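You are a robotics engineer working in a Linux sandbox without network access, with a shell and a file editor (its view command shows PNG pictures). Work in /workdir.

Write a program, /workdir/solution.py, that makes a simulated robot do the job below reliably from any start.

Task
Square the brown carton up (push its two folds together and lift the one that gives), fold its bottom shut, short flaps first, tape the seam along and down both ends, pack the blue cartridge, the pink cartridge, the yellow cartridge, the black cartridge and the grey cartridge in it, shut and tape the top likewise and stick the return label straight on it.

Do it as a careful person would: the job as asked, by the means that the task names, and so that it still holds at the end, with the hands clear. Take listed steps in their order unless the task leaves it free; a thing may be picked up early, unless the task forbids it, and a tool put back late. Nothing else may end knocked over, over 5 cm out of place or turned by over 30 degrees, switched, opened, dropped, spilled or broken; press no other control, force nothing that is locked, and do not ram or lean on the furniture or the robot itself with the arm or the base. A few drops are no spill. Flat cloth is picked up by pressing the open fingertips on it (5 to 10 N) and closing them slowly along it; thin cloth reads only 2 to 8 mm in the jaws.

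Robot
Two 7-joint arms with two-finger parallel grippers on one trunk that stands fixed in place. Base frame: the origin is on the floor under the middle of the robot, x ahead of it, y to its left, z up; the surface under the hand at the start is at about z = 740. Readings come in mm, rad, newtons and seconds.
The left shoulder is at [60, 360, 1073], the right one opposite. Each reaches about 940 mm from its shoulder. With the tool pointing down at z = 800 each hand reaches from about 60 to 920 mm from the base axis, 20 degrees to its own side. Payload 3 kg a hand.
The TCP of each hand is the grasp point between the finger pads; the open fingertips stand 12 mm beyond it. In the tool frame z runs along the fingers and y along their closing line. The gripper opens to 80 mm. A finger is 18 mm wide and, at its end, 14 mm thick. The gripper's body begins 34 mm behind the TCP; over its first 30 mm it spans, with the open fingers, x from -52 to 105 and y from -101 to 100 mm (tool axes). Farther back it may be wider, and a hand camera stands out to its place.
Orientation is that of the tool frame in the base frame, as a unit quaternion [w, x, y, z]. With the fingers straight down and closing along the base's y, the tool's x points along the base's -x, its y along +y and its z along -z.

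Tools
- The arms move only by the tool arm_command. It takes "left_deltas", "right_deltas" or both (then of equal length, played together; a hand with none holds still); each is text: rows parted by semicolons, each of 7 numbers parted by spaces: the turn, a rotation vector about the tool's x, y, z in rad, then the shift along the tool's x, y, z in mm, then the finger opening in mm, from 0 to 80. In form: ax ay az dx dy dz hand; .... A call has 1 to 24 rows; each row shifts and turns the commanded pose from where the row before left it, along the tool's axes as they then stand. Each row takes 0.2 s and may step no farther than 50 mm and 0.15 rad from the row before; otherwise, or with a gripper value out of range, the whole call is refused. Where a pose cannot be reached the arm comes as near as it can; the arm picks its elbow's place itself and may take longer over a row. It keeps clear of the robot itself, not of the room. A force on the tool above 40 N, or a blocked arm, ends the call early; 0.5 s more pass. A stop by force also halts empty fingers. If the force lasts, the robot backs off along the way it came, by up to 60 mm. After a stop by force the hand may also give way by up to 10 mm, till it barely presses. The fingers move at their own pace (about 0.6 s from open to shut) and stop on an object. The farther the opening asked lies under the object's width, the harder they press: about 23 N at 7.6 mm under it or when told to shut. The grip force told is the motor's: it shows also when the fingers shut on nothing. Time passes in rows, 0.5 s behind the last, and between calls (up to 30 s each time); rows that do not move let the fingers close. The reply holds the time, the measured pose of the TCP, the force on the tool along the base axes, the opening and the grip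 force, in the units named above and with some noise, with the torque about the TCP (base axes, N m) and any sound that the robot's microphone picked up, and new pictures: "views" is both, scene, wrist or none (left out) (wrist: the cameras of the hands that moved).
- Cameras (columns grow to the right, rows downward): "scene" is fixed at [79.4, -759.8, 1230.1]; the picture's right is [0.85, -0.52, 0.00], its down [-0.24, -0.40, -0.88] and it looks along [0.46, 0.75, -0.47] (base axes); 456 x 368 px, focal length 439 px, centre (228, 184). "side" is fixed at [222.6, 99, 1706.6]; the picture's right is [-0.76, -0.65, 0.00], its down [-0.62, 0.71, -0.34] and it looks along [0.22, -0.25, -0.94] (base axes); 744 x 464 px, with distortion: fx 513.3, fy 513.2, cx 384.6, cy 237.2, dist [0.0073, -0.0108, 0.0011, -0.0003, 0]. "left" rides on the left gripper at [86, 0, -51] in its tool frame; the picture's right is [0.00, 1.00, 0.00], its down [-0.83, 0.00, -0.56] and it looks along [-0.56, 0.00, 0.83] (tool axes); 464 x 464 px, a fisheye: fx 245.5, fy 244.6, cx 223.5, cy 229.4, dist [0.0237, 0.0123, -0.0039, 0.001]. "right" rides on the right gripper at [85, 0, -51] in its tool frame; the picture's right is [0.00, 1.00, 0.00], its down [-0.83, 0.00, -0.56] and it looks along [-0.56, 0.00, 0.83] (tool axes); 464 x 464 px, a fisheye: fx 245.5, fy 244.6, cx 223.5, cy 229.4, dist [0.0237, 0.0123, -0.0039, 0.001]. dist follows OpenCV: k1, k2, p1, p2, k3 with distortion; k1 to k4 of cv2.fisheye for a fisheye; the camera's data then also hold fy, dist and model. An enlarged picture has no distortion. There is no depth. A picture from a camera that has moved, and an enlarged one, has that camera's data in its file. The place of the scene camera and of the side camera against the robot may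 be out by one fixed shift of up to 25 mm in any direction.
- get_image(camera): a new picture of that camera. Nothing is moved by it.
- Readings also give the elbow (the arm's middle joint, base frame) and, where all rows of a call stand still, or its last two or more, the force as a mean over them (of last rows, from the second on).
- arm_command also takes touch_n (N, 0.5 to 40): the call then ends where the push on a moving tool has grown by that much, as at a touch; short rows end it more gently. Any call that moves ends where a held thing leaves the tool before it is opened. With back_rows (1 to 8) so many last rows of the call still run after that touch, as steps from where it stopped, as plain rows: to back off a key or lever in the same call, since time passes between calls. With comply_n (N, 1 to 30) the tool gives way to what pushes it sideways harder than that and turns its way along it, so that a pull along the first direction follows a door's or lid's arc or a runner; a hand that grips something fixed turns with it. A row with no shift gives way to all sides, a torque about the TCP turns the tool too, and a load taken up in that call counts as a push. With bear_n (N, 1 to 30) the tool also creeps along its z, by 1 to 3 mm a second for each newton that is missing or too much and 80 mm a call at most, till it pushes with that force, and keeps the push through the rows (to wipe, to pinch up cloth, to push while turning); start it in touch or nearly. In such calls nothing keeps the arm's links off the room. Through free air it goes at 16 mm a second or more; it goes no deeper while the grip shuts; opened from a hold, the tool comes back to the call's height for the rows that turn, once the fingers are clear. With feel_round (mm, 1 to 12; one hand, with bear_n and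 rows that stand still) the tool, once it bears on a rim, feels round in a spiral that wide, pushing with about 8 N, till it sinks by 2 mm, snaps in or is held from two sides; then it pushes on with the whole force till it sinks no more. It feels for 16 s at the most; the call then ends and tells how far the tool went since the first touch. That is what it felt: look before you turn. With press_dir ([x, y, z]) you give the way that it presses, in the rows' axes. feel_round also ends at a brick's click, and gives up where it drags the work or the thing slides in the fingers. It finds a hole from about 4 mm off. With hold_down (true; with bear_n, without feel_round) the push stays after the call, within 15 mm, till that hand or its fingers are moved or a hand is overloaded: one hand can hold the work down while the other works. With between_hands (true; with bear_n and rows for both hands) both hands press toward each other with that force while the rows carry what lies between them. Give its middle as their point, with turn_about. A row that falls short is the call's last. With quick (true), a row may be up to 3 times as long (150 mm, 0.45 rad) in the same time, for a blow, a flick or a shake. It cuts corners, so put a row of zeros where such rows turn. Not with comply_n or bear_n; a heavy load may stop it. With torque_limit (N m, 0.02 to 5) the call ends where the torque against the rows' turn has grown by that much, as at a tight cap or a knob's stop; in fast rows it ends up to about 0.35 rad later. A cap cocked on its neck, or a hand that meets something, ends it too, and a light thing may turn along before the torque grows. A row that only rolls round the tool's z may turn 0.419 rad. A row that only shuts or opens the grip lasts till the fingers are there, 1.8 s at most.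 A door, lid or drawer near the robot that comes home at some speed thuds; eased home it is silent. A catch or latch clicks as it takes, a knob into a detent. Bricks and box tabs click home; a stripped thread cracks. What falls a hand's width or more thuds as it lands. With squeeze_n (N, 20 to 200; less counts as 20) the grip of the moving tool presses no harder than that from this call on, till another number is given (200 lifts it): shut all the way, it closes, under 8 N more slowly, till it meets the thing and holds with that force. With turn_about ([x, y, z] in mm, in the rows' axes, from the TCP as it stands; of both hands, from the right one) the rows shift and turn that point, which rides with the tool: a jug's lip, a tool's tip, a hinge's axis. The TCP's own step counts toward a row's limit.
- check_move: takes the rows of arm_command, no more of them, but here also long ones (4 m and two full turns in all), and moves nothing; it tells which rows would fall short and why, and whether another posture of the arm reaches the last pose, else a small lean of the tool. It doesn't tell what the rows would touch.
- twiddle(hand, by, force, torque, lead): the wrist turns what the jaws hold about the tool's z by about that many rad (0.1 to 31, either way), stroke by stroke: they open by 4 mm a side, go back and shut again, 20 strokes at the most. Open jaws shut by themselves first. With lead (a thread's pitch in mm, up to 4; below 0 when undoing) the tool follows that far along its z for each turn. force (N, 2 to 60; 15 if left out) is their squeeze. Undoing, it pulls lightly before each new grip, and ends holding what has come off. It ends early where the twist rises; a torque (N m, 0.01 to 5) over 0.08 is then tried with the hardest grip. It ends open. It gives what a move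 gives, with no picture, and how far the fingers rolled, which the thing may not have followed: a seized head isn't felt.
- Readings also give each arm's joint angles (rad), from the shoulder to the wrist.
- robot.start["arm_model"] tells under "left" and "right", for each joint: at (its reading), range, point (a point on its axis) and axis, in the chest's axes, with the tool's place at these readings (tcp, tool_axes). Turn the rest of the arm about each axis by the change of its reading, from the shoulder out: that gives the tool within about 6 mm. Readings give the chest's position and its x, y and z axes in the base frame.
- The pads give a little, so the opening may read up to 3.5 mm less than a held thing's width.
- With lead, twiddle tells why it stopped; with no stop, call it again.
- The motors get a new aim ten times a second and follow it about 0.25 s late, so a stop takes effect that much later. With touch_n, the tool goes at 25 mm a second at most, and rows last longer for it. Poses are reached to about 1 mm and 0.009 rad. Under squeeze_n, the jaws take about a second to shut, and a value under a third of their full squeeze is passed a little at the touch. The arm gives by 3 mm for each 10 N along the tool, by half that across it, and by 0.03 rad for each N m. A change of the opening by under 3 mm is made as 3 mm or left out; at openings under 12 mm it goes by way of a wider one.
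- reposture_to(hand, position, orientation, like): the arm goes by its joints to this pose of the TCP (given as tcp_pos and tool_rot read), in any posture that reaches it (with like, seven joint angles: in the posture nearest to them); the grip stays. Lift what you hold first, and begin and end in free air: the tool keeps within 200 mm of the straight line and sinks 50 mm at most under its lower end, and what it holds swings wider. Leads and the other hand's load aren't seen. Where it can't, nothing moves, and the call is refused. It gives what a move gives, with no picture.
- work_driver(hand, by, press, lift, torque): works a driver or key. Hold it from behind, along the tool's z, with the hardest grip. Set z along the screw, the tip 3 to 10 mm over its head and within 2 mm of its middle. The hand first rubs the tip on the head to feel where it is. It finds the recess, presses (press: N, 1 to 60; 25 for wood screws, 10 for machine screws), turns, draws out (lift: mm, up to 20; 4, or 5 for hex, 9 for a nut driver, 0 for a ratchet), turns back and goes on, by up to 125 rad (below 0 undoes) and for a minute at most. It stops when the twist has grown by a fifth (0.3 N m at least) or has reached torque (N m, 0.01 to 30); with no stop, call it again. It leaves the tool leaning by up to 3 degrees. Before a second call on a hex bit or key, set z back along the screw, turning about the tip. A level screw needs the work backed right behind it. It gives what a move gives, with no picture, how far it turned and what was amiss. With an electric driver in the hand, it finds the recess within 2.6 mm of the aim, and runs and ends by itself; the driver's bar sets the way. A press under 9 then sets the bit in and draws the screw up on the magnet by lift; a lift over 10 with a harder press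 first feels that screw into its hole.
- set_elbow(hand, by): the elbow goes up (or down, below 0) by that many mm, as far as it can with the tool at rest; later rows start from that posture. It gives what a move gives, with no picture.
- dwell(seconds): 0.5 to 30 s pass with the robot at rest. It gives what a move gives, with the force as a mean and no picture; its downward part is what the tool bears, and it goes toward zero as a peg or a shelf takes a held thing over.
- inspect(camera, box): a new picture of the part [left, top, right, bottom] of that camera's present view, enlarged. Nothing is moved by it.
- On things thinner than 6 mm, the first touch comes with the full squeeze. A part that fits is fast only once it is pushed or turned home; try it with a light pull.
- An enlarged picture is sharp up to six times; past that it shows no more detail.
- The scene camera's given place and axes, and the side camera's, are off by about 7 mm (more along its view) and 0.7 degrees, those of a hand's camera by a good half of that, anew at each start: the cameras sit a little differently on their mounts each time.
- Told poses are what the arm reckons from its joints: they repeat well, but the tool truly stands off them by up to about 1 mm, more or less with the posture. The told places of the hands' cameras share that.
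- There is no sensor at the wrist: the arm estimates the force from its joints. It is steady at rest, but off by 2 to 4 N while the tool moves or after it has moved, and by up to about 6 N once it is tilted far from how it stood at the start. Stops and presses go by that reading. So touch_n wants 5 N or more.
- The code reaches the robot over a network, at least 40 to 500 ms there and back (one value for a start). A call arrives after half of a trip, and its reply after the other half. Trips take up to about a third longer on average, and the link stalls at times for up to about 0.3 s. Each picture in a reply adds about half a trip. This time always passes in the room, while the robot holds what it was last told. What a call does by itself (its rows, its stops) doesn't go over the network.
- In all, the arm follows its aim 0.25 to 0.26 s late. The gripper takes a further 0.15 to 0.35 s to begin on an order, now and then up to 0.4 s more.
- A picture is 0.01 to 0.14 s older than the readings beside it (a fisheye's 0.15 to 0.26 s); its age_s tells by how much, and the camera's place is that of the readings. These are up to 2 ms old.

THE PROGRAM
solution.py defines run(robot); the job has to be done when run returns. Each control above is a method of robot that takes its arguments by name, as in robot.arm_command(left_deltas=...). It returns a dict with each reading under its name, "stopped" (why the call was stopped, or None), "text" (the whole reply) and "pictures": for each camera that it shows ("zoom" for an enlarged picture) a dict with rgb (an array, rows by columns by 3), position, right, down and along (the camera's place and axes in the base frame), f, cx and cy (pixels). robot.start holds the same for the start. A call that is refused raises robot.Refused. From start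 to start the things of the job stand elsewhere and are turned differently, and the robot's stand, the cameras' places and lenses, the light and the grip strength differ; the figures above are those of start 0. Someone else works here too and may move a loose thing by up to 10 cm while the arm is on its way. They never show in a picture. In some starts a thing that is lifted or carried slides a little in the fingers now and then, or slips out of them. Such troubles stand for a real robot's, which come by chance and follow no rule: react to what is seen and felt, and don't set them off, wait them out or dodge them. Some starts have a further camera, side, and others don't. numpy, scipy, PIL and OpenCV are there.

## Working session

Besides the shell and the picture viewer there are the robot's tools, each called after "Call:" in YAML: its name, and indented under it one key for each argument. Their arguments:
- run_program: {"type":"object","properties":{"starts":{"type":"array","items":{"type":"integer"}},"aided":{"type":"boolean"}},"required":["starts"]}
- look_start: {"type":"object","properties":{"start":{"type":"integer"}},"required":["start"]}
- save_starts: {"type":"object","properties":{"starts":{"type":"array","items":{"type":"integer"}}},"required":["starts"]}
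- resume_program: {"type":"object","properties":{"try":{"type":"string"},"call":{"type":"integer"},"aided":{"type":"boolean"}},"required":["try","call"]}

Start 0 reads:
time_s: 0.0
left_tcp_pos: [625.4, 298.3, 1047.2]
left_tool_rot: [0.0, 0.0, 1.0, 0.0]
left_wrist_force: [0.0, 0.0, 0.0]
left_ft_torque: [0.0, 0.0, 0.0]
left_grip_width: 80.0
left_finger_force: 0.2
left_joint angles: [0.065, 0.084, 0.045, 2.026, -0.003, 1.031, 0.112]
left_elbow: [167.9, 348.9, 1381.0]
right_tcp_pos: [542.1, -214.9, 1067.1]
right_tool_rot: [0.0, 0.0, 1.0, 0.0]
right_wrist_force: [0.0, 0.0, 0.0]
right_ft_torque: [0.0, 0.0, 0.0]
right_grip_width: 80.0
right_finger_force: 0.1
right_joint angles: [0.182, -0.126, 0.108, 2.225, 0.016, 1.042, 0.281]
right_elbow: [98.9, -344.1, 1396.9]
chest position: [0.1, 0.1, 1073.0]
chest axes: [[1.0, 0.0, 0.0], [0.0, 1.0, 0.0], [0.0, 0.0, 1.0]]
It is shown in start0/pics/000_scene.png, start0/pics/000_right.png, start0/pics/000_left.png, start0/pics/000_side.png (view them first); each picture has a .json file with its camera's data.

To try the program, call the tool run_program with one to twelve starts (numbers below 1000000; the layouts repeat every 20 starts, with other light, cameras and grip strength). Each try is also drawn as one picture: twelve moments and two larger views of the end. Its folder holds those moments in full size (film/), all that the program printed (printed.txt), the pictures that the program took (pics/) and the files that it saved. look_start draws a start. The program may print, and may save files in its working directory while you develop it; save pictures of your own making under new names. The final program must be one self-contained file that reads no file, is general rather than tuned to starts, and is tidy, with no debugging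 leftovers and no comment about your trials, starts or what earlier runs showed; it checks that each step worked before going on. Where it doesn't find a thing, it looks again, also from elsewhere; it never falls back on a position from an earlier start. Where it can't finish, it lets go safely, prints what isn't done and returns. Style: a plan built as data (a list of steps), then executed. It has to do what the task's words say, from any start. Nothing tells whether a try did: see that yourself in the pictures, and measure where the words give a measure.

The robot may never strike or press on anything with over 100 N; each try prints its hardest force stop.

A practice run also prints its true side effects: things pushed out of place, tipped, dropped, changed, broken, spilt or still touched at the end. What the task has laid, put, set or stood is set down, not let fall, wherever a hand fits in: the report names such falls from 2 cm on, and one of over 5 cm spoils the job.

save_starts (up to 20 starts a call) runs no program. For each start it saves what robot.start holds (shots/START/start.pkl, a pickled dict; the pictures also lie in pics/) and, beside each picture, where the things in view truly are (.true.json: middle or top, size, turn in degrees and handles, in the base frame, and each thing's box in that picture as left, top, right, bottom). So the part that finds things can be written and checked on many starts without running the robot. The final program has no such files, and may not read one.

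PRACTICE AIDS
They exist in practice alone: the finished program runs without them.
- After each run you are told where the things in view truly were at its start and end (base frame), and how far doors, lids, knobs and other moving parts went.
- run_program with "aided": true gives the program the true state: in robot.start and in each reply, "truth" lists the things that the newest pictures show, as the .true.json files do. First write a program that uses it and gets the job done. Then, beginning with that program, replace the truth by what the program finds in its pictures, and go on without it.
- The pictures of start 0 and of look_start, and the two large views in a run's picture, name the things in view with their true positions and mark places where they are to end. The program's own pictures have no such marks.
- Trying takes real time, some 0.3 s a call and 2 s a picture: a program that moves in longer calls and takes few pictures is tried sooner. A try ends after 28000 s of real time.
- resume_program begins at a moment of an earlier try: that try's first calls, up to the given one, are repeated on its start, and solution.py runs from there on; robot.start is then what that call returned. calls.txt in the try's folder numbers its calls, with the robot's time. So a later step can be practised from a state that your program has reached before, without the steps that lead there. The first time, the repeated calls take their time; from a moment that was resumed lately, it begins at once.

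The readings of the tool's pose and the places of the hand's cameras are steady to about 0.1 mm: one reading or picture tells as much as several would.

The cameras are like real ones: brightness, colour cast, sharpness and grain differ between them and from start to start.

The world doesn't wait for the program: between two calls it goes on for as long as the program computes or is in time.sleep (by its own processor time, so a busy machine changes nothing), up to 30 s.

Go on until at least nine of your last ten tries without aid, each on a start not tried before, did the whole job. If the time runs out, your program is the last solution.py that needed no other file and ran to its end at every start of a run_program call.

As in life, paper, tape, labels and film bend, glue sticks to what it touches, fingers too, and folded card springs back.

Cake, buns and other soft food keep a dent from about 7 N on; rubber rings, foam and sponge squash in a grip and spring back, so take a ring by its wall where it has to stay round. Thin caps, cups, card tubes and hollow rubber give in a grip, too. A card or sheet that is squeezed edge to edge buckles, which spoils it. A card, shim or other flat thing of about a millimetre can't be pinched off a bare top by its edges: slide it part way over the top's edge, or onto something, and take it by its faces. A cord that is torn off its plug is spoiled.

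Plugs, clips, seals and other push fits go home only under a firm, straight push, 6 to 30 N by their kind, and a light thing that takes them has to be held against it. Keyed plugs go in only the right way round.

```bash
cd /workdir; ls -laR . | head -50; cat start0/pics/*.json; nproc; free -g; python3 -c "import cv2, scipy, numpy; print(cv2.__version__, scipy.__version__, numpy.__version__)"
```

```text
.:
total 16
drwxr-xr-x  4 agent agent 4096 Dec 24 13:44 .
drwxr-xr-x 22 root  root  4096 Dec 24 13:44 ..
drwxr-xr-x  2 agent agent 4096 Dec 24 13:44 pics
drwxr-xr-x  3 agent agent 4096 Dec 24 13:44 start0

./pics:
total 8
drwxr-xr-x 2 agent agent 4096 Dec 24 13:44 .
drwxr-xr-x 4 agent agent 4096 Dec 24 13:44 ..

./start0:
total 12
drwxr-xr-x 3 agent agent 4096 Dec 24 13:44 .
drwxr-xr-x 4 agent agent 4096 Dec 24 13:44 ..
drwxr-xr-x 2 agent agent 4096 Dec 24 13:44 pics

./start0/pics:
total 1480
drwxr-xr-x 2 agent agent   4096 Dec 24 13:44 .
drwxr-xr-x 3 agent agent   4096 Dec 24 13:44 ..
-rw-r--r-- 1 agent agent    265 Jan  1  1970 000_left.json
-rw-r--r-- 1 agent agent 317839 Jan  1  1970 000_left.png
-rw-r--r-- 1 agent agent    263 Jan  1  1970 000_right.json
-rw-r--r-- 1 agent agent 328312 Jan  1  1970 000_right.png
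-rw-r--r-- 1 agent agent    195 Jan  1  1970 000_scene.json
-rw-r--r-- 1 agent agent 287934 Jan  1  1970 000_scene.png
-rw-r--r-- 1 agent agent    273 Jan  1  1970 000_side.json
-rw-r--r-- 1 agent agent 546829 Jan  1  1970 000_side.png
{"position": [539.8, 298.9, 1098.0], "right": [0.0015, 1.0, 0.0003], "down": [0.8264, -0.0014, 0.563], "along": [0.563, -0.0006, -0.8264], "f": 245.5, "cx": 223.5, "cy": 229.4, "fy": 244.6, "dist": [0.0237, 0.0123, -0.0039, 0.001], "model": "fisheye", "age_s": 0.2}{"position": [456.9, -215.0, 1117.5], "right": [0.0011, 1.0, 0.0009], "down": [0.827, -0.0014, 0.5623], "along": [0.5623, 0.0, -0.827], "f": 245.5, "cx": 223.5, "cy": 229.4, "fy": 244.6, "dist": [0.0237, 0.0123, -0.0039, 0.001], "model": "fisheye", "age_s": 0.25}{"position": [79.4, -759.8, 1230.1], "right": [0.8526, -0.5226, 0.0], "down": [-0.2435, -0.3973, -0.8848], "along": [0.4624, 0.7544, -0.466], "f": 439.3, "cx": 228.0, "cy": 184.0, "age_s": 0.089}{"position": [222.6, 99.0, 1706.6], "right": [-0.7557, -0.6549, 0.0], "down": [-0.617, 0.712, -0.3351], "along": [0.2194, -0.2532, -0.9422], "f": 513.3, "cx": 384.6, "cy": 237.2, "fy": 513.2, "dist": [0.0073, -0.0108, 0.0011, -0.0003, 0], "model": "radial", "age_s": 0.091}2
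               total        used        free      shared  buff/cache   available
Mem:               3           0           3           0           0           3
Swap:              0           0           0
4.12.0 1.16.1 2.3.5
```

View /workdir/start0/pics/000_scene.png

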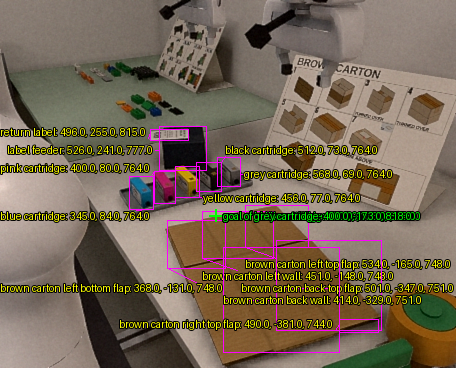

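View /workdir/start0/pics/000_side.png

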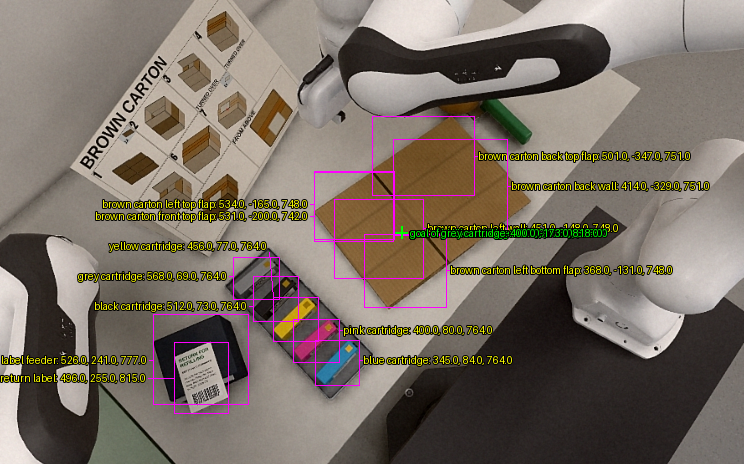

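View /workdir/start0/pics/000_left.png

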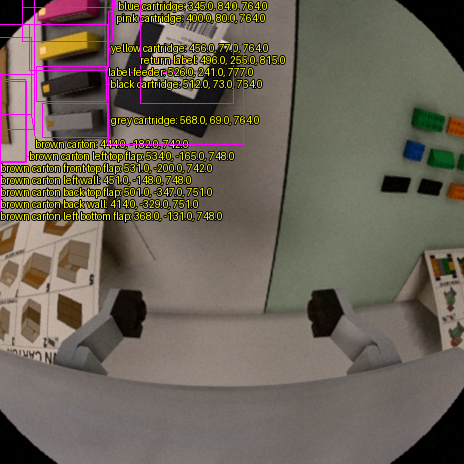

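View /workdir/start0/pics/000_right.png

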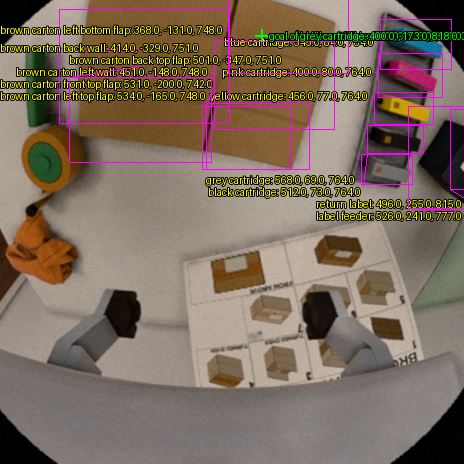

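Call:
save_starts:
  starts: [0,1,2,3,4,5,6,7,8,9,10,11,12,13,14,15,16,17,18,19]

```text
shots/0: start.pkl, pics/000_scene.true.json, pics/000_right.true.json, pics/000_left.true.json, pics/000_side.true.json
shots/1: start.pkl, pics/000_scene.true.json, pics/000_right.true.json, pics/000_left.true.json, pics/000_side.true.json
shots/2: start.pkl, pics/000_scene.true.json, pics/000_right.true.json, pics/000_left.true.json, pics/000_side.true.json
shots/3: start.pkl, pics/000_scene.true.json, pics/000_right.true.json, pics/000_left.true.json, pics/000_side.true.json
shots/4: start.pkl, pics/000_scene.true.json, pics/000_right.true.json, pics/000_left.true.json, pics/000_side.true.json
shots/5: start.pkl, pics/000_scene.true.json, pics/000_right.true.json, pics/000_left.true.json, pics/000_side.true.json
shots/6: start.pkl, pics/000_scene.true.json, pics/000_right.true.json, pics/000_left.true.json, pics/000_side.true.json
shots/7: start.pkl, pics/000_scene.true.json, pics/000_right.true.json, pics/000_left.true.json, pics/000_side.true.json
shots/8: start.pkl, pics/000_scene.true.json, pics/000_right.true.json, pics/000_left.true.json, pics/000_side.true.json
shots/9: start.pkl, pics/000_scene.true.json, pics/000_right.true.json, pics/000_left.true.json, pics/000_side.true.json
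shots/10: start.pkl, pics/000_scene.true.json, pics/000_right.true.json, pics/000_left.true.json, pics/000_side.true.json
shots/11: start.pkl, pics/000_scene.true.json, pics/000_right.true.json, pics/000_left.true.json, pics/000_side.true.json
shots/12: start.pkl, pics/000_scene.true.json, pics/000_right.true.json, pics/000_left.true.json, pics/000_side.true.json
shots/13: start.pkl, pics/000_scene.true.json, pics/000_right.true.json, pics/000_left.true.json, pics/000_side.true.json
shots/14: start.pkl, pics/000_scene.true.json, pics/000_right.true.json, pics/000_left.true.json, pics/000_side.true.json
shots/15: start.pkl, pics/000_scene.true.json, pics/000_right.true.json, pics/000_left.true.json, pics/000_side.true.json
shots/16: start.pkl, pics/000_scene.true.json, pics/000_right.true.json, pics/000_left.true.json, pics/000_side.true.json
shots/17: start.pkl, pics/000_scene.true.json, pics/000_right.true.json, pics/000_left.true.json, pics/000_side.true.json
shots/18: start.pkl, pics/000_scene.true.json, pics/000_right.true.json, pics/000_left.true.json, pics/000_side.true.json
shots/19: start.pkl, pics/000_scene.true.json, pics/000_right.true.json, pics/000_left.true.json, pics/000_side.true.json
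```

```bash
cd /workdir; ls -R shots/0; python3 - <<'E'
import json,pickle
for c in ['scene','side','left','right']:
    d=json.load(open(f'shots/0/pics/000_{c}.true.json'))
    print(c)
    for t in (d if isinstance(d,list) else d.items()): print('  ',t)
s=pickle.load(open('shots/0/start.pkl','rb'))
for k,v in s.items():
    if k!='pictures': print(k,':',v)
E
```

```text
shots/0:
pics
start.pkl

shots/0/pics:
000_left.json
000_left.png
000_left.true.json
000_right.json
000_right.png
000_right.true.json
000_scene.json
000_scene.png
000_scene.true.json
000_side.json
000_side.png
000_side.true.json
scene
   ('time_s', 0.0)
   ('things', [{'name': 'brown carton', 'centre': [444.0, -182.0, 742.0], 'size': [220.0, 101.0, 4.0], 'yaw': -102.0, 'tilt': 0, 'foot_top_z': [740.0, 743.0]}, {'name': 'blue cartridge', 'centre': [345.0, 84.0, 764.0], 'size': [88.0, 24.0, 40.0], 'yaw': -92.0, 'tilt': 0, 'foot_top_z': [744.0, 784.0], 'box': [129, 176, 153, 209]}, {'name': 'brown carton inside', 'top': [400.0, -173.0, 818.0], 'size': [208.0, 138.0], 'yaw': -102.0}, {'name': 'pink cartridge', 'centre': [400.0, 80.0, 764.0], 'size': [88.0, 24.0, 40.0], 'yaw': -97.0, 'tilt': 0, 'foot_top_z': [744.0, 784.0], 'box': [154, 171, 175, 203]}, {'name': 'yellow cartridge', 'centre': [456.0, 77.0, 764.0], 'size': [88.0, 24.0, 40.0], 'yaw': -93.0, 'tilt': 0, 'foot_top_z': [744.0, 784.0], 'box': [175, 166, 199, 197]}, {'name': 'black cartridge', 'centre': [512.0, 73.0, 764.0], 'size': [88.0, 24.0, 40.0], 'yaw': -91.0, 'tilt': 0, 'foot_top_z': [744.0, 784.0], 'box': [196, 162, 221, 191]}, {'name': 'grey cartridge', 'centre': [568.0, 69.0, 764.0], 'size': [88.0, 24.0, 40.0], 'yaw': -96.0, 'tilt': 0, 'foot_top_z': [744.0, 784.0], 'box': [217, 157, 240, 186]}, {'name': 'return label', 'centre': [496.0, 255.0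, 815.0], 'size': [64.0, 100.0, 0.0], 'yaw': -115.0, 'tilt': 0, 'foot_top_z': [814.0, 816.0], 'box': [150, 129, 188, 140]}, {'name': 'label feeder', 'centre': [526.0, 241.0, 777.0], 'size': [120.0, 118.0, 75.0], 'yaw': -115.0, 'tilt': 0, 'foot_top_z': [740.0, 815.0], 'box': [159, 126, 206, 170]}, {'name': 'brown carton left top flap', 'centre': [534.0, -165.0, 748.0], 'handles': [[564.0, -171.0, 748.0]], 'moves': 'turns', 'axis': [0.2, 0.98, -0.03], 'pivot': [497.0, -157.0, 748.0], 'now': 0.0, 'shut_open': [90.0, 0.0], 'box': [245, 205, 308, 247]}, {'name': 'brown carton front top flap', 'centre': [531.0, -200.0, 742.0], 'handles': [[560.0, -206.0, 742.0]], 'moves': 'turns', 'axis': [-0.2, -0.98, 0.0], 'pivot': [494.0, -192.0, 742.0], 'now': 0.0, 'shut_open': [90.0, 0.0]}, {'name': 'brown carton left wall', 'centre': [451.0, -148.0, 748.0], 'moves': 'turns', 'axis': [-0.98, 0.2, 0.0], 'pivot': [436.0, -221.0, 749.0], 'now': 2.0, 'shut_open': [90.0, 0.0], 'box': [202, 211, 273, 258]}, {'name': 'brown carton back top flap', 'centre': [501.0, -347.0, 751.0], 'handles': [[530.0, -353.0, 751.0]], 'moves': 'turns', 'axis': [0.2, 0.98, 0.0], 'pivot': [463.0, -339.0, 751.0], 'now': 0.0, 'shut_open': [90.0, 0.0], 'box': [276, 240, 381, 330]}, {'name': 'brown carton back wall', 'centre': [414.0, -329.0, 751.0], 'moves': 'turns', 'axis': [-0.98, 0.2, 0.0], 'pivot': [392.0, -437.0, 749.0], 'now': 178.0, 'shut_open': [90.0, 0.0], 'box': [223, 247, 339, 352]}, {'name': 'brown carton right top flap', 'centre': [490.0, -381.0, 744.0], 'handles': [[519.0, -387.0, 744.0]], 'moves': 'turns', 'axis': [-0.2, -0.98, 0.03], 'pivot': [453.0, -373.0, 744.0], 'now': -0.0, 'shut_open': [90.0, 0.0], 'box': [339, 319, 378, 332]}, {'name': 'brown carton left bottom flap', 'centre': [368.0, -131.0, 748.0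], 'handles': [[334.0, -148.0, 749.0]], 'moves': 'turns', 'axis': [-0.2, -0.98, 0.03], 'pivot': [405.0, -138.0, 748.0], 'now': 0.0, 'shut_open': [90.0, 0.0], 'box': [167, 220, 225, 268]}])
side
   ('time_s', 0.0)
   ('things', [{'name': 'brown carton', 'centre': [444.0, -182.0, 742.0], 'size': [220.0, 101.0, 4.0], 'yaw': -102.0, 'tilt': 0, 'foot_top_z': [740.0, 743.0]}, {'name': 'blue cartridge', 'centre': [345.0, 84.0, 764.0], 'size': [88.0, 24.0, 40.0], 'yaw': -92.0, 'tilt': 0, 'foot_top_z': [744.0, 784.0], 'box': [315, 340, 359, 385]}, {'name': 'brown carton inside', 'top': [400.0, -173.0, 818.0], 'size': [208.0, 138.0], 'yaw': -102.0}, {'name': 'pink cartridge', 'centre': [400.0, 80.0, 764.0], 'size': [88.0, 24.0, 40.0], 'yaw': -97.0, 'tilt': 0, 'foot_top_z': [744.0, 784.0], 'box': [293, 319, 339, 362]}, {'name': 'yellow cartridge', 'centre': [456.0, 77.0, 764.0], 'size': [88.0, 24.0, 40.0], 'yaw': -93.0, 'tilt': 0, 'foot_top_z': [744.0, 784.0], 'box': [273, 297, 318, 341]}, {'name': 'black cartridge', 'centre': [512.0, 73.0, 764.0], 'size': [88.0, 24.0, 40.0], 'yaw': -91.0, 'tilt': 0, 'foot_top_z': [744.0, 784.0], 'box': [253, 276, 298, 321]}, {'name': 'grey cartridge', 'centre': [568.0, 69.0, 764.0], 'size': [88.0, 24.0, 40.0], 'yaw': -96.0, 'tilt': 0, 'foot_top_z': [744.0, 784.0], 'box': [233, 257, 279, 299]}, {'name': 'return label', 'centre': [496.0, 255.0, 815.0], 'size': [64.0, 100.0, 0.0], 'yaw': -115.0, 'tilt': 0, 'foot_top_z': [814.0, 816.0], 'box': [174, 342, 228, 413]}, {'name': 'label feeder', 'centre': [526.0, 241.0, 777.0], 'size': [120.0, 118.0, 75.0], 'yaw': -115.0, 'tilt': 0, 'foot_top_z': [740.0, 815.0], 'box': [153, 314, 248, 404]}, {'name': 'brown carton left top flap', 'centre': [534.0, -165.0, 748.0], 'handles': [[564.0, -171.0, 748.0]], 'moves':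 'turns', 'axis': [0.2, 0.98, -0.03], 'pivot': [497.0, -157.0, 748.0], 'now': 0.0, 'shut_open': [90.0, 0.0], 'box': [314, 172, 393, 241]}, {'name': 'brown carton front top flap', 'centre': [531.0, -200.0, 742.0], 'handles': [[560.0, -206.0, 742.0]], 'moves': 'turns', 'axis': [-0.2, -0.98, 0.0], 'pivot': [494.0, -192.0, 742.0], 'now': 0.0, 'shut_open': [90.0, 0.0], 'box': [314, 171, 394, 239]}, {'name': 'brown carton left wall', 'centre': [451.0, -148.0, 748.0], 'moves': 'turns', 'axis': [-0.98, 0.2, 0.0], 'pivot': [436.0, -221.0, 749.0], 'now': 2.0, 'shut_open': [90.0, 0.0], 'box': [334, 199, 423, 278]}, {'name': 'brown carton back top flap', 'centre': [501.0, -347.0, 751.0], 'handles': [[530.0, -353.0, 751.0]], 'moves': 'turns', 'axis': [0.2, 0.98, 0.0], 'pivot': [463.0, -339.0, 751.0], 'now': 0.0, 'shut_open': [90.0, 0.0], 'box': [372, 116, 474, 195]}, {'name': 'brown carton back wall', 'centre': [414.0, -329.0, 751.0], 'moves': 'turns', 'axis': [-0.98, 0.2, 0.0], 'pivot': [392.0, -437.0, 749.0], 'now': 178.0, 'shut_open': [90.0, 0.0], 'box': [393, 139, 507, 235]}, {'name': 'brown carton right top flap', 'centre': [490.0, -381.0, 744.0], 'handles': [[519.0, -387.0, 744.0]], 'moves': 'turns', 'axis': [-0.2, -0.98, 0.03], 'pivot': [453.0, -373.0, 744.0], 'now': -0.0, 'shut_open': [90.0, 0.0]}, {'name': 'brown carton left bottom flap', 'centre': [368.0, -131.0, 748.0], 'handles': [[334.0, -148.0, 749.0]], 'moves': 'turns', 'axis': [-0.2, -0.98, 0.03], 'pivot': [405.0, -138.0, 748.0], 'now': 0.0, 'shut_open': [90.0, 0.0], 'box': [364, 234, 446, 307]}])
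left
   ('time_s', 0.0)
   ('things', [{'name': 'brown carton', 'centre': [444.0, -182.0, 742.0], 'size': [220.0, 101.0, 4.0], 'yaw': -102.0, 'tilt': 0, 'foot_top_z': [740.0, 743.0], 'box': [-16, 37, 31, 114]}, {'name': 'blue cartridge', 'centre': [345.0, 84.0, 764.0], 'size': [88.0, 24.0, 40.0], 'yaw': -92.0, 'tilt': 0, 'foot_top_z': [744.0, 784.0], 'box': [22, -48, 114, 7]}, {'name': 'brown carton inside', 'top': [400.0, -173.0, 818.0], 'size': [208.0, 138.0], 'yaw': -102.0}, {'name': 'pink cartridge', 'centre': [400.0, 80.0, 764.0], 'size': [88.0, 24.0, 40.0], 'yaw': -97.0, 'tilt': 0, 'foot_top_z': [744.0, 784.0], 'box': [22, -19, 112, 41]}, {'name': 'yellow cartridge', 'centre': [456.0, 77.0, 764.0], 'size': [88.0, 24.0, 40.0], 'yaw': -93.0, 'tilt': 0, 'foot_top_z': [744.0, 784.0], 'box': [29, 24, 107, 70]}, {'name': 'black cartridge', 'centre': [512.0, 73.0, 764.0], 'size': [88.0, 24.0, 40.0], 'yaw': -91.0, 'tilt': 0, 'foot_top_z': [744.0, 784.0], 'box': [36, 66, 106, 101]}, {'name': 'grey cartridge', 'centre': [568.0, 69.0, 764.0], 'size': [88.0, 24.0, 40.0], 'yaw': -96.0, 'tilt': 0, 'foot_top_z': [744.0, 784.0], 'box': [42, 103, 107, 137]}, {'name': 'return label', 'centre': [496.0, 255.0, 815.0], 'size': [64.0, 100.0, 0.0], 'yaw': -115.0, 'tilt': 0, 'foot_top_z': [814.0, 816.0], 'box': [140, -2, 233, 103]}, {'name': 'label feeder', 'centre': [526.0, 241.0, 777.0], 'size': [120.0, 118.0, 75.0], 'yaw': -115.0, 'tilt': 0, 'foot_top_z': [740.0, 815.0], 'box': [108, 11, 243, 144]}, {'name': 'brown carton left top flap', 'centre': [534.0, -165.0, 748.0], 'handles': [[564.0, -171.0, 748.0]], 'moves': 'turns', 'axis': [0.2, 0.98, -0.03], 'pivot': [497.0, -157.0, 748.0], 'now': 0.0, 'shut_open': [90.0, 0.0], 'box': [-53, 79, 25, 161]}, {'name': 'brown carton front top flap',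 'centre': [531.0, -200.0, 742.0], 'handles': [[560.0, -206.0, 742.0]], 'moves': 'turns', 'axis': [-0.2, -0.98, 0.0], 'pivot': [494.0, -192.0, 742.0], 'now': 0.0, 'shut_open': [90.0, 0.0], 'box': [-52, 81, 26, 162]}, {'name': 'brown carton left wall', 'centre': [451.0, -148.0, 748.0], 'moves': 'turns', 'axis': [-0.98, 0.2, 0.0], 'pivot': [436.0, -221.0, 749.0], 'now': 2.0, 'shut_open': [90.0, 0.0], 'box': [-57, 24, 34, 129]}, {'name': 'brown carton back top flap', 'centre': [501.0, -347.0, 751.0], 'handles': [[530.0, -353.0, 751.0]], 'moves': 'turns', 'axis': [0.2, 0.98, 0.0], 'pivot': [463.0, -339.0, 751.0], 'now': 0.0, 'shut_open': [90.0, 0.0], 'box': [-61, 97, -26, 153]}, {'name': 'brown carton back wall', 'centre': [414.0, -329.0, 751.0], 'moves': 'turns', 'axis': [-0.98, 0.2, 0.0], 'pivot': [392.0, -437.0, 749.0], 'now': 178.0, 'shut_open': [90.0, 0.0], 'box': [-53, 79, -32, 115]}, {'name': 'brown carton right top flap', 'centre': [490.0, -381.0, 744.0], 'handles': [[519.0, -387.0, 744.0]], 'moves': 'turns', 'axis': [-0.2, -0.98, 0.03], 'pivot': [453.0, -373.0, 744.0], 'now': -0.0, 'shut_open': [90.0, 0.0]}, {'name': 'brown carton left bottom flap', 'centre': [368.0, -131.0, 748.0], 'handles': [[334.0, -148.0, 749.0]], 'moves': 'turns', 'axis': [-0.2, -0.98, 0.03], 'pivot': [405.0, -138.0, 748.0], 'now': 0.0, 'shut_open': [90.0, 0.0], 'box': [-41, -12, 34, 74]}])
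right
   ('time_s', 0.0)
   ('things', [{'name': 'brown carton', 'centre': [444.0, -182.0, 742.0], 'size': [220.0, 101.0, 4.0], 'yaw': -102.0, 'tilt': 0, 'foot_top_z': [740.0, 743.0]}, {'name': 'blue cartridge', 'centre': [345.0, 84.0, 764.0], 'size': [88.0, 24.0, 40.0], 'yaw': -92.0, 'tilt': 0, 'foot_top_z': [744.0, 784.0], 'box': [380, 19, 451, 69]}, {'name': 'brown carton inside', 'top': [400.0, -173.0, 818.0], 'size': [208.0, 138.0], 'yaw': -102.0}, {'name': 'pink cartridge', 'centre': [400.0, 80.0, 764.0], 'size': [88.0, 24.0, 40.0], 'yaw': -97.0, 'tilt': 0, 'foot_top_z': [744.0, 784.0], 'box': [378, 53, 442, 97]}, {'name': 'yellow cartridge', 'centre': [456.0, 77.0, 764.0], 'size': [88.0, 24.0, 40.0], 'yaw': -93.0, 'tilt': 0, 'foot_top_z': [744.0, 784.0], 'box': [374, 92, 433, 124]}, {'name': 'black cartridge', 'centre': [512.0, 73.0, 764.0], 'size': [88.0, 24.0, 40.0], 'yaw': -91.0, 'tilt': 0, 'foot_top_z': [744.0, 784.0], 'box': [367, 125, 423, 153]}, {'name': 'grey cartridge', 'centre': [568.0, 69.0, 764.0], 'size': [88.0, 24.0, 40.0], 'yaw': -96.0, 'tilt': 0, 'foot_top_z': [744.0, 784.0], 'box': [361, 154, 412, 184]}, {'name': 'return label', 'centre': [496.0, 255.0, 815.0], 'size': [64.0, 100.0, 0.0], 'yaw': -115.0, 'tilt': 0, 'foot_top_z': [814.0, 816.0], 'box': [450, 109, 504, 189]}, {'name': 'label feeder', 'centre': [526.0, 241.0, 777.0], 'size': [120.0, 118.0, 75.0], 'yaw': -115.0, 'tilt': 0, 'foot_top_z': [740.0, 815.0], 'box': [408, 106, 499, 208]}, {'name': 'brown carton left top flap', 'centre': [534.0, -165.0, 748.0], 'handles': [[564.0, -171.0, 748.0]], 'moves': 'turns', 'axis': [0.2, 0.98, -0.03], 'pivot': [497.0, -157.0, 748.0], 'now': 0.0, 'shut_open': [90.0, 0.0], 'box': [206, 103, 309, 169]}, {'name': 'brown carton front top flap', 'centre': [531.0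, -200.0, 742.0], 'handles': [[560.0, -206.0, 742.0]], 'moves': 'turns', 'axis': [-0.2, -0.98, 0.0], 'pivot': [494.0, -192.0, 742.0], 'now': 0.0, 'shut_open': [90.0, 0.0], 'box': [202, 106, 291, 169]}, {'name': 'brown carton left wall', 'centre': [451.0, -148.0, 748.0], 'moves': 'turns', 'axis': [-0.98, 0.2, 0.0], 'pivot': [436.0, -221.0, 749.0], 'now': 2.0, 'shut_open': [90.0, 0.0], 'box': [214, 41, 334, 129]}, {'name': 'brown carton back top flap', 'centre': [501.0, -347.0, 751.0], 'handles': [[530.0, -353.0, 751.0]], 'moves': 'turns', 'axis': [0.2, 0.98, 0.0], 'pivot': [463.0, -339.0, 751.0], 'now': 0.0, 'shut_open': [90.0, 0.0], 'box': [69, 77, 211, 162]}, {'name': 'brown carton back wall', 'centre': [414.0, -329.0, 751.0], 'moves': 'turns', 'axis': [-0.98, 0.2, 0.0], 'pivot': [392.0, -437.0, 749.0], 'now': 178.0, 'shut_open': [90.0, 0.0], 'box': [59, 9, 229, 123]}, {'name': 'brown carton right top flap', 'centre': [490.0, -381.0, 744.0], 'handles': [[519.0, -387.0, 744.0]], 'moves': 'turns', 'axis': [-0.2, -0.98, 0.03], 'pivot': [453.0, -373.0, 744.0], 'now': -0.0, 'shut_open': [90.0, 0.0]}, {'name': 'brown carton left bottom flap', 'centre': [368.0, -131.0, 748.0], 'handles': [[334.0, -148.0, 749.0]], 'moves': 'turns', 'axis': [-0.2, -0.98, 0.03], 'pivot': [405.0, -138.0, 748.0], 'now': 0.0, 'shut_open': [90.0, 0.0], 'box': [228, -7, 348, 73]}])
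stopped : None
text : time_s: 0.0
left_tcp_pos: [625.4, 298.3, 1047.2]
left_tool_rot: [0.0, 0.0, 1.0, 0.0]
left_wrist_force: [0.0, 0.0, 0.0]
left_ft_torque: [0.0, 0.0, 0.0]
left_grip_width: 80.0
left_finger_force: 0.2
left_joint angles: [0.065, 0.084, 0.045, 2.026, -0.003, 1.031, 0.112]
left_elbow: [167.9, 348.9, 1381.0]
right_tcp_pos: [542.1, -214.9, 1067.1]
right_tool_rot: [0.0, 0.0, 1.0, 0.0]
right_wrist_force: [0.0, 0.0, 0.0]
right_ft_torque: [0.0, 0.0, 0.0]
right_grip_width: 80.0
right_finger_force: 0.1
right_joint angles: [0.182, -0.126, 0.108, 2.225, 0.016, 1.042, 0.281]
right_elbow: [98.9, -344.1, 1396.9]
chest position: [0.1, 0.1, 1073.0]
chest axes: [[1.0, 0.0, 0.0], [0.0, 1.0, 0.0], [0.0, 0.0, 1.0]]
time_s : 0.0
left_tcp_pos : [625.4, 298.3, 1047.2]
left_tool_rot : [0.0, 0.0, 1.0, 0.0]
left_wrist_force : [0.0, 0.0, 0.0]
left_ft_torque : [0.0, 0.0, 0.0]
left_grip_width : 80.0
left_finger_force : 0.2
left_joint angles : [0.065, 0.084, 0.045, 2.026, -0.003, 1.031, 0.112]
left_elbow : [167.9, 348.9, 1381.0]
right_tcp_pos : [542.1, -214.9, 1067.1]
right_tool_rot : [0.0, 0.0, 1.0, 0.0]
right_wrist_force : [0.0, 0.0, 0.0]
right_ft_torque : [0.0, 0.0, 0.0]
right_grip_width : 80.0
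right_finger_force : 0.1
right_joint angles : [0.182, -0.126, 0.108, 2.225, 0.016, 1.042, 0.281]
right_elbow : [98.9, -344.1, 1396.9]
chest position : [0.1, 0.1, 1073.0]
chest axes : [[1.0, 0.0, 0.0], [0.0, 1.0, 0.0], [0.0, 0.0, 1.0]]
arm_model : {'left': {'at': [0.0651, 0.08447, 0.04468, 2.02615, -0.00419, 1.03062, 0.11188], 'range': [[-2.86234, 2.86234], [-1.72788, 1.72788], [-2.86234, 2.86234], [0.10472, 3.03687], [-2.86234, 2.86234], [-0.57596, 3.12414], [-3.64774, 2.07694]], 'point': [[60.0, 360.0, 0.0], [60.0, 360.0, 0.0], [86.6, 358.3, 314.9], [168.3, 349.3, 307.9], [537.9, 308.1, 181.3], [537.9, 308.1, 181.3], [625.3, 298.3, 74.4]], 'axis': [[0.0, 0.0, -1.0], [0.065, 0.9979, 0.0], [-0.0842, 0.0055, -0.9964], [0.1093, 0.994, -0.0038], [-0.8525, 0.0957, 0.5139], [0.1115, 0.9938, -0.0001], [-0.0004, 0.0002, 1.0]], 'slides': [False, False, False, False, False, False, False], 'tcp': [625.4, 298.3, -25.6], 'tool_axes': [[-1.0, -0.0001, -0.0004], [-0.0001, 1.0, -0.0002], [0.0004, -0.0002, -1.0]]}, 'right': {'at': [0.18117, -0.12601, 0.10821, 2.2246, 0.01588, 1.04249, 0.28013], 'range': [[-2.86234, 2.86234], [-1.72788, 1.72788], [-2.86234, 2.86234], [0.10472, 3.03687], [-2.86234, 2.86234], [-0.57596, 3.12414], [-3.64774, 2.07694]], 'point': [[60.0, -360.0, 0.0], [60.0, -360.0, 0.0], [20.9, -367.2, 313.5], [99.4, -343.7, 323.8], [457.6, -239.1, 201.4], [457.6, -239.1, 201.4], [542.1, -214.8, 94.4]], 'axis': [[0.0, 0.0, 1.0], [-0.1801, 0.9837, 0.0], [-0.1236, -0.0226, 0.9921], [-0.2845, 0.9586, -0.0136], [0.8298, 0.2391, -0.5043], [-0.2768, 0.9609, 0.0001], [-0.0003, 0.0001, -1.0]], 'slides': [False, False, False, False, False, False, False], 'tcp': [542.1, -214.8, -5.6], 'tool_axes': [[-1.0, -0.0003, 0.0003], [-0.0003, 1.0, 0.0001], [-0.0003, 0.0001, -1.0]]}}
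```

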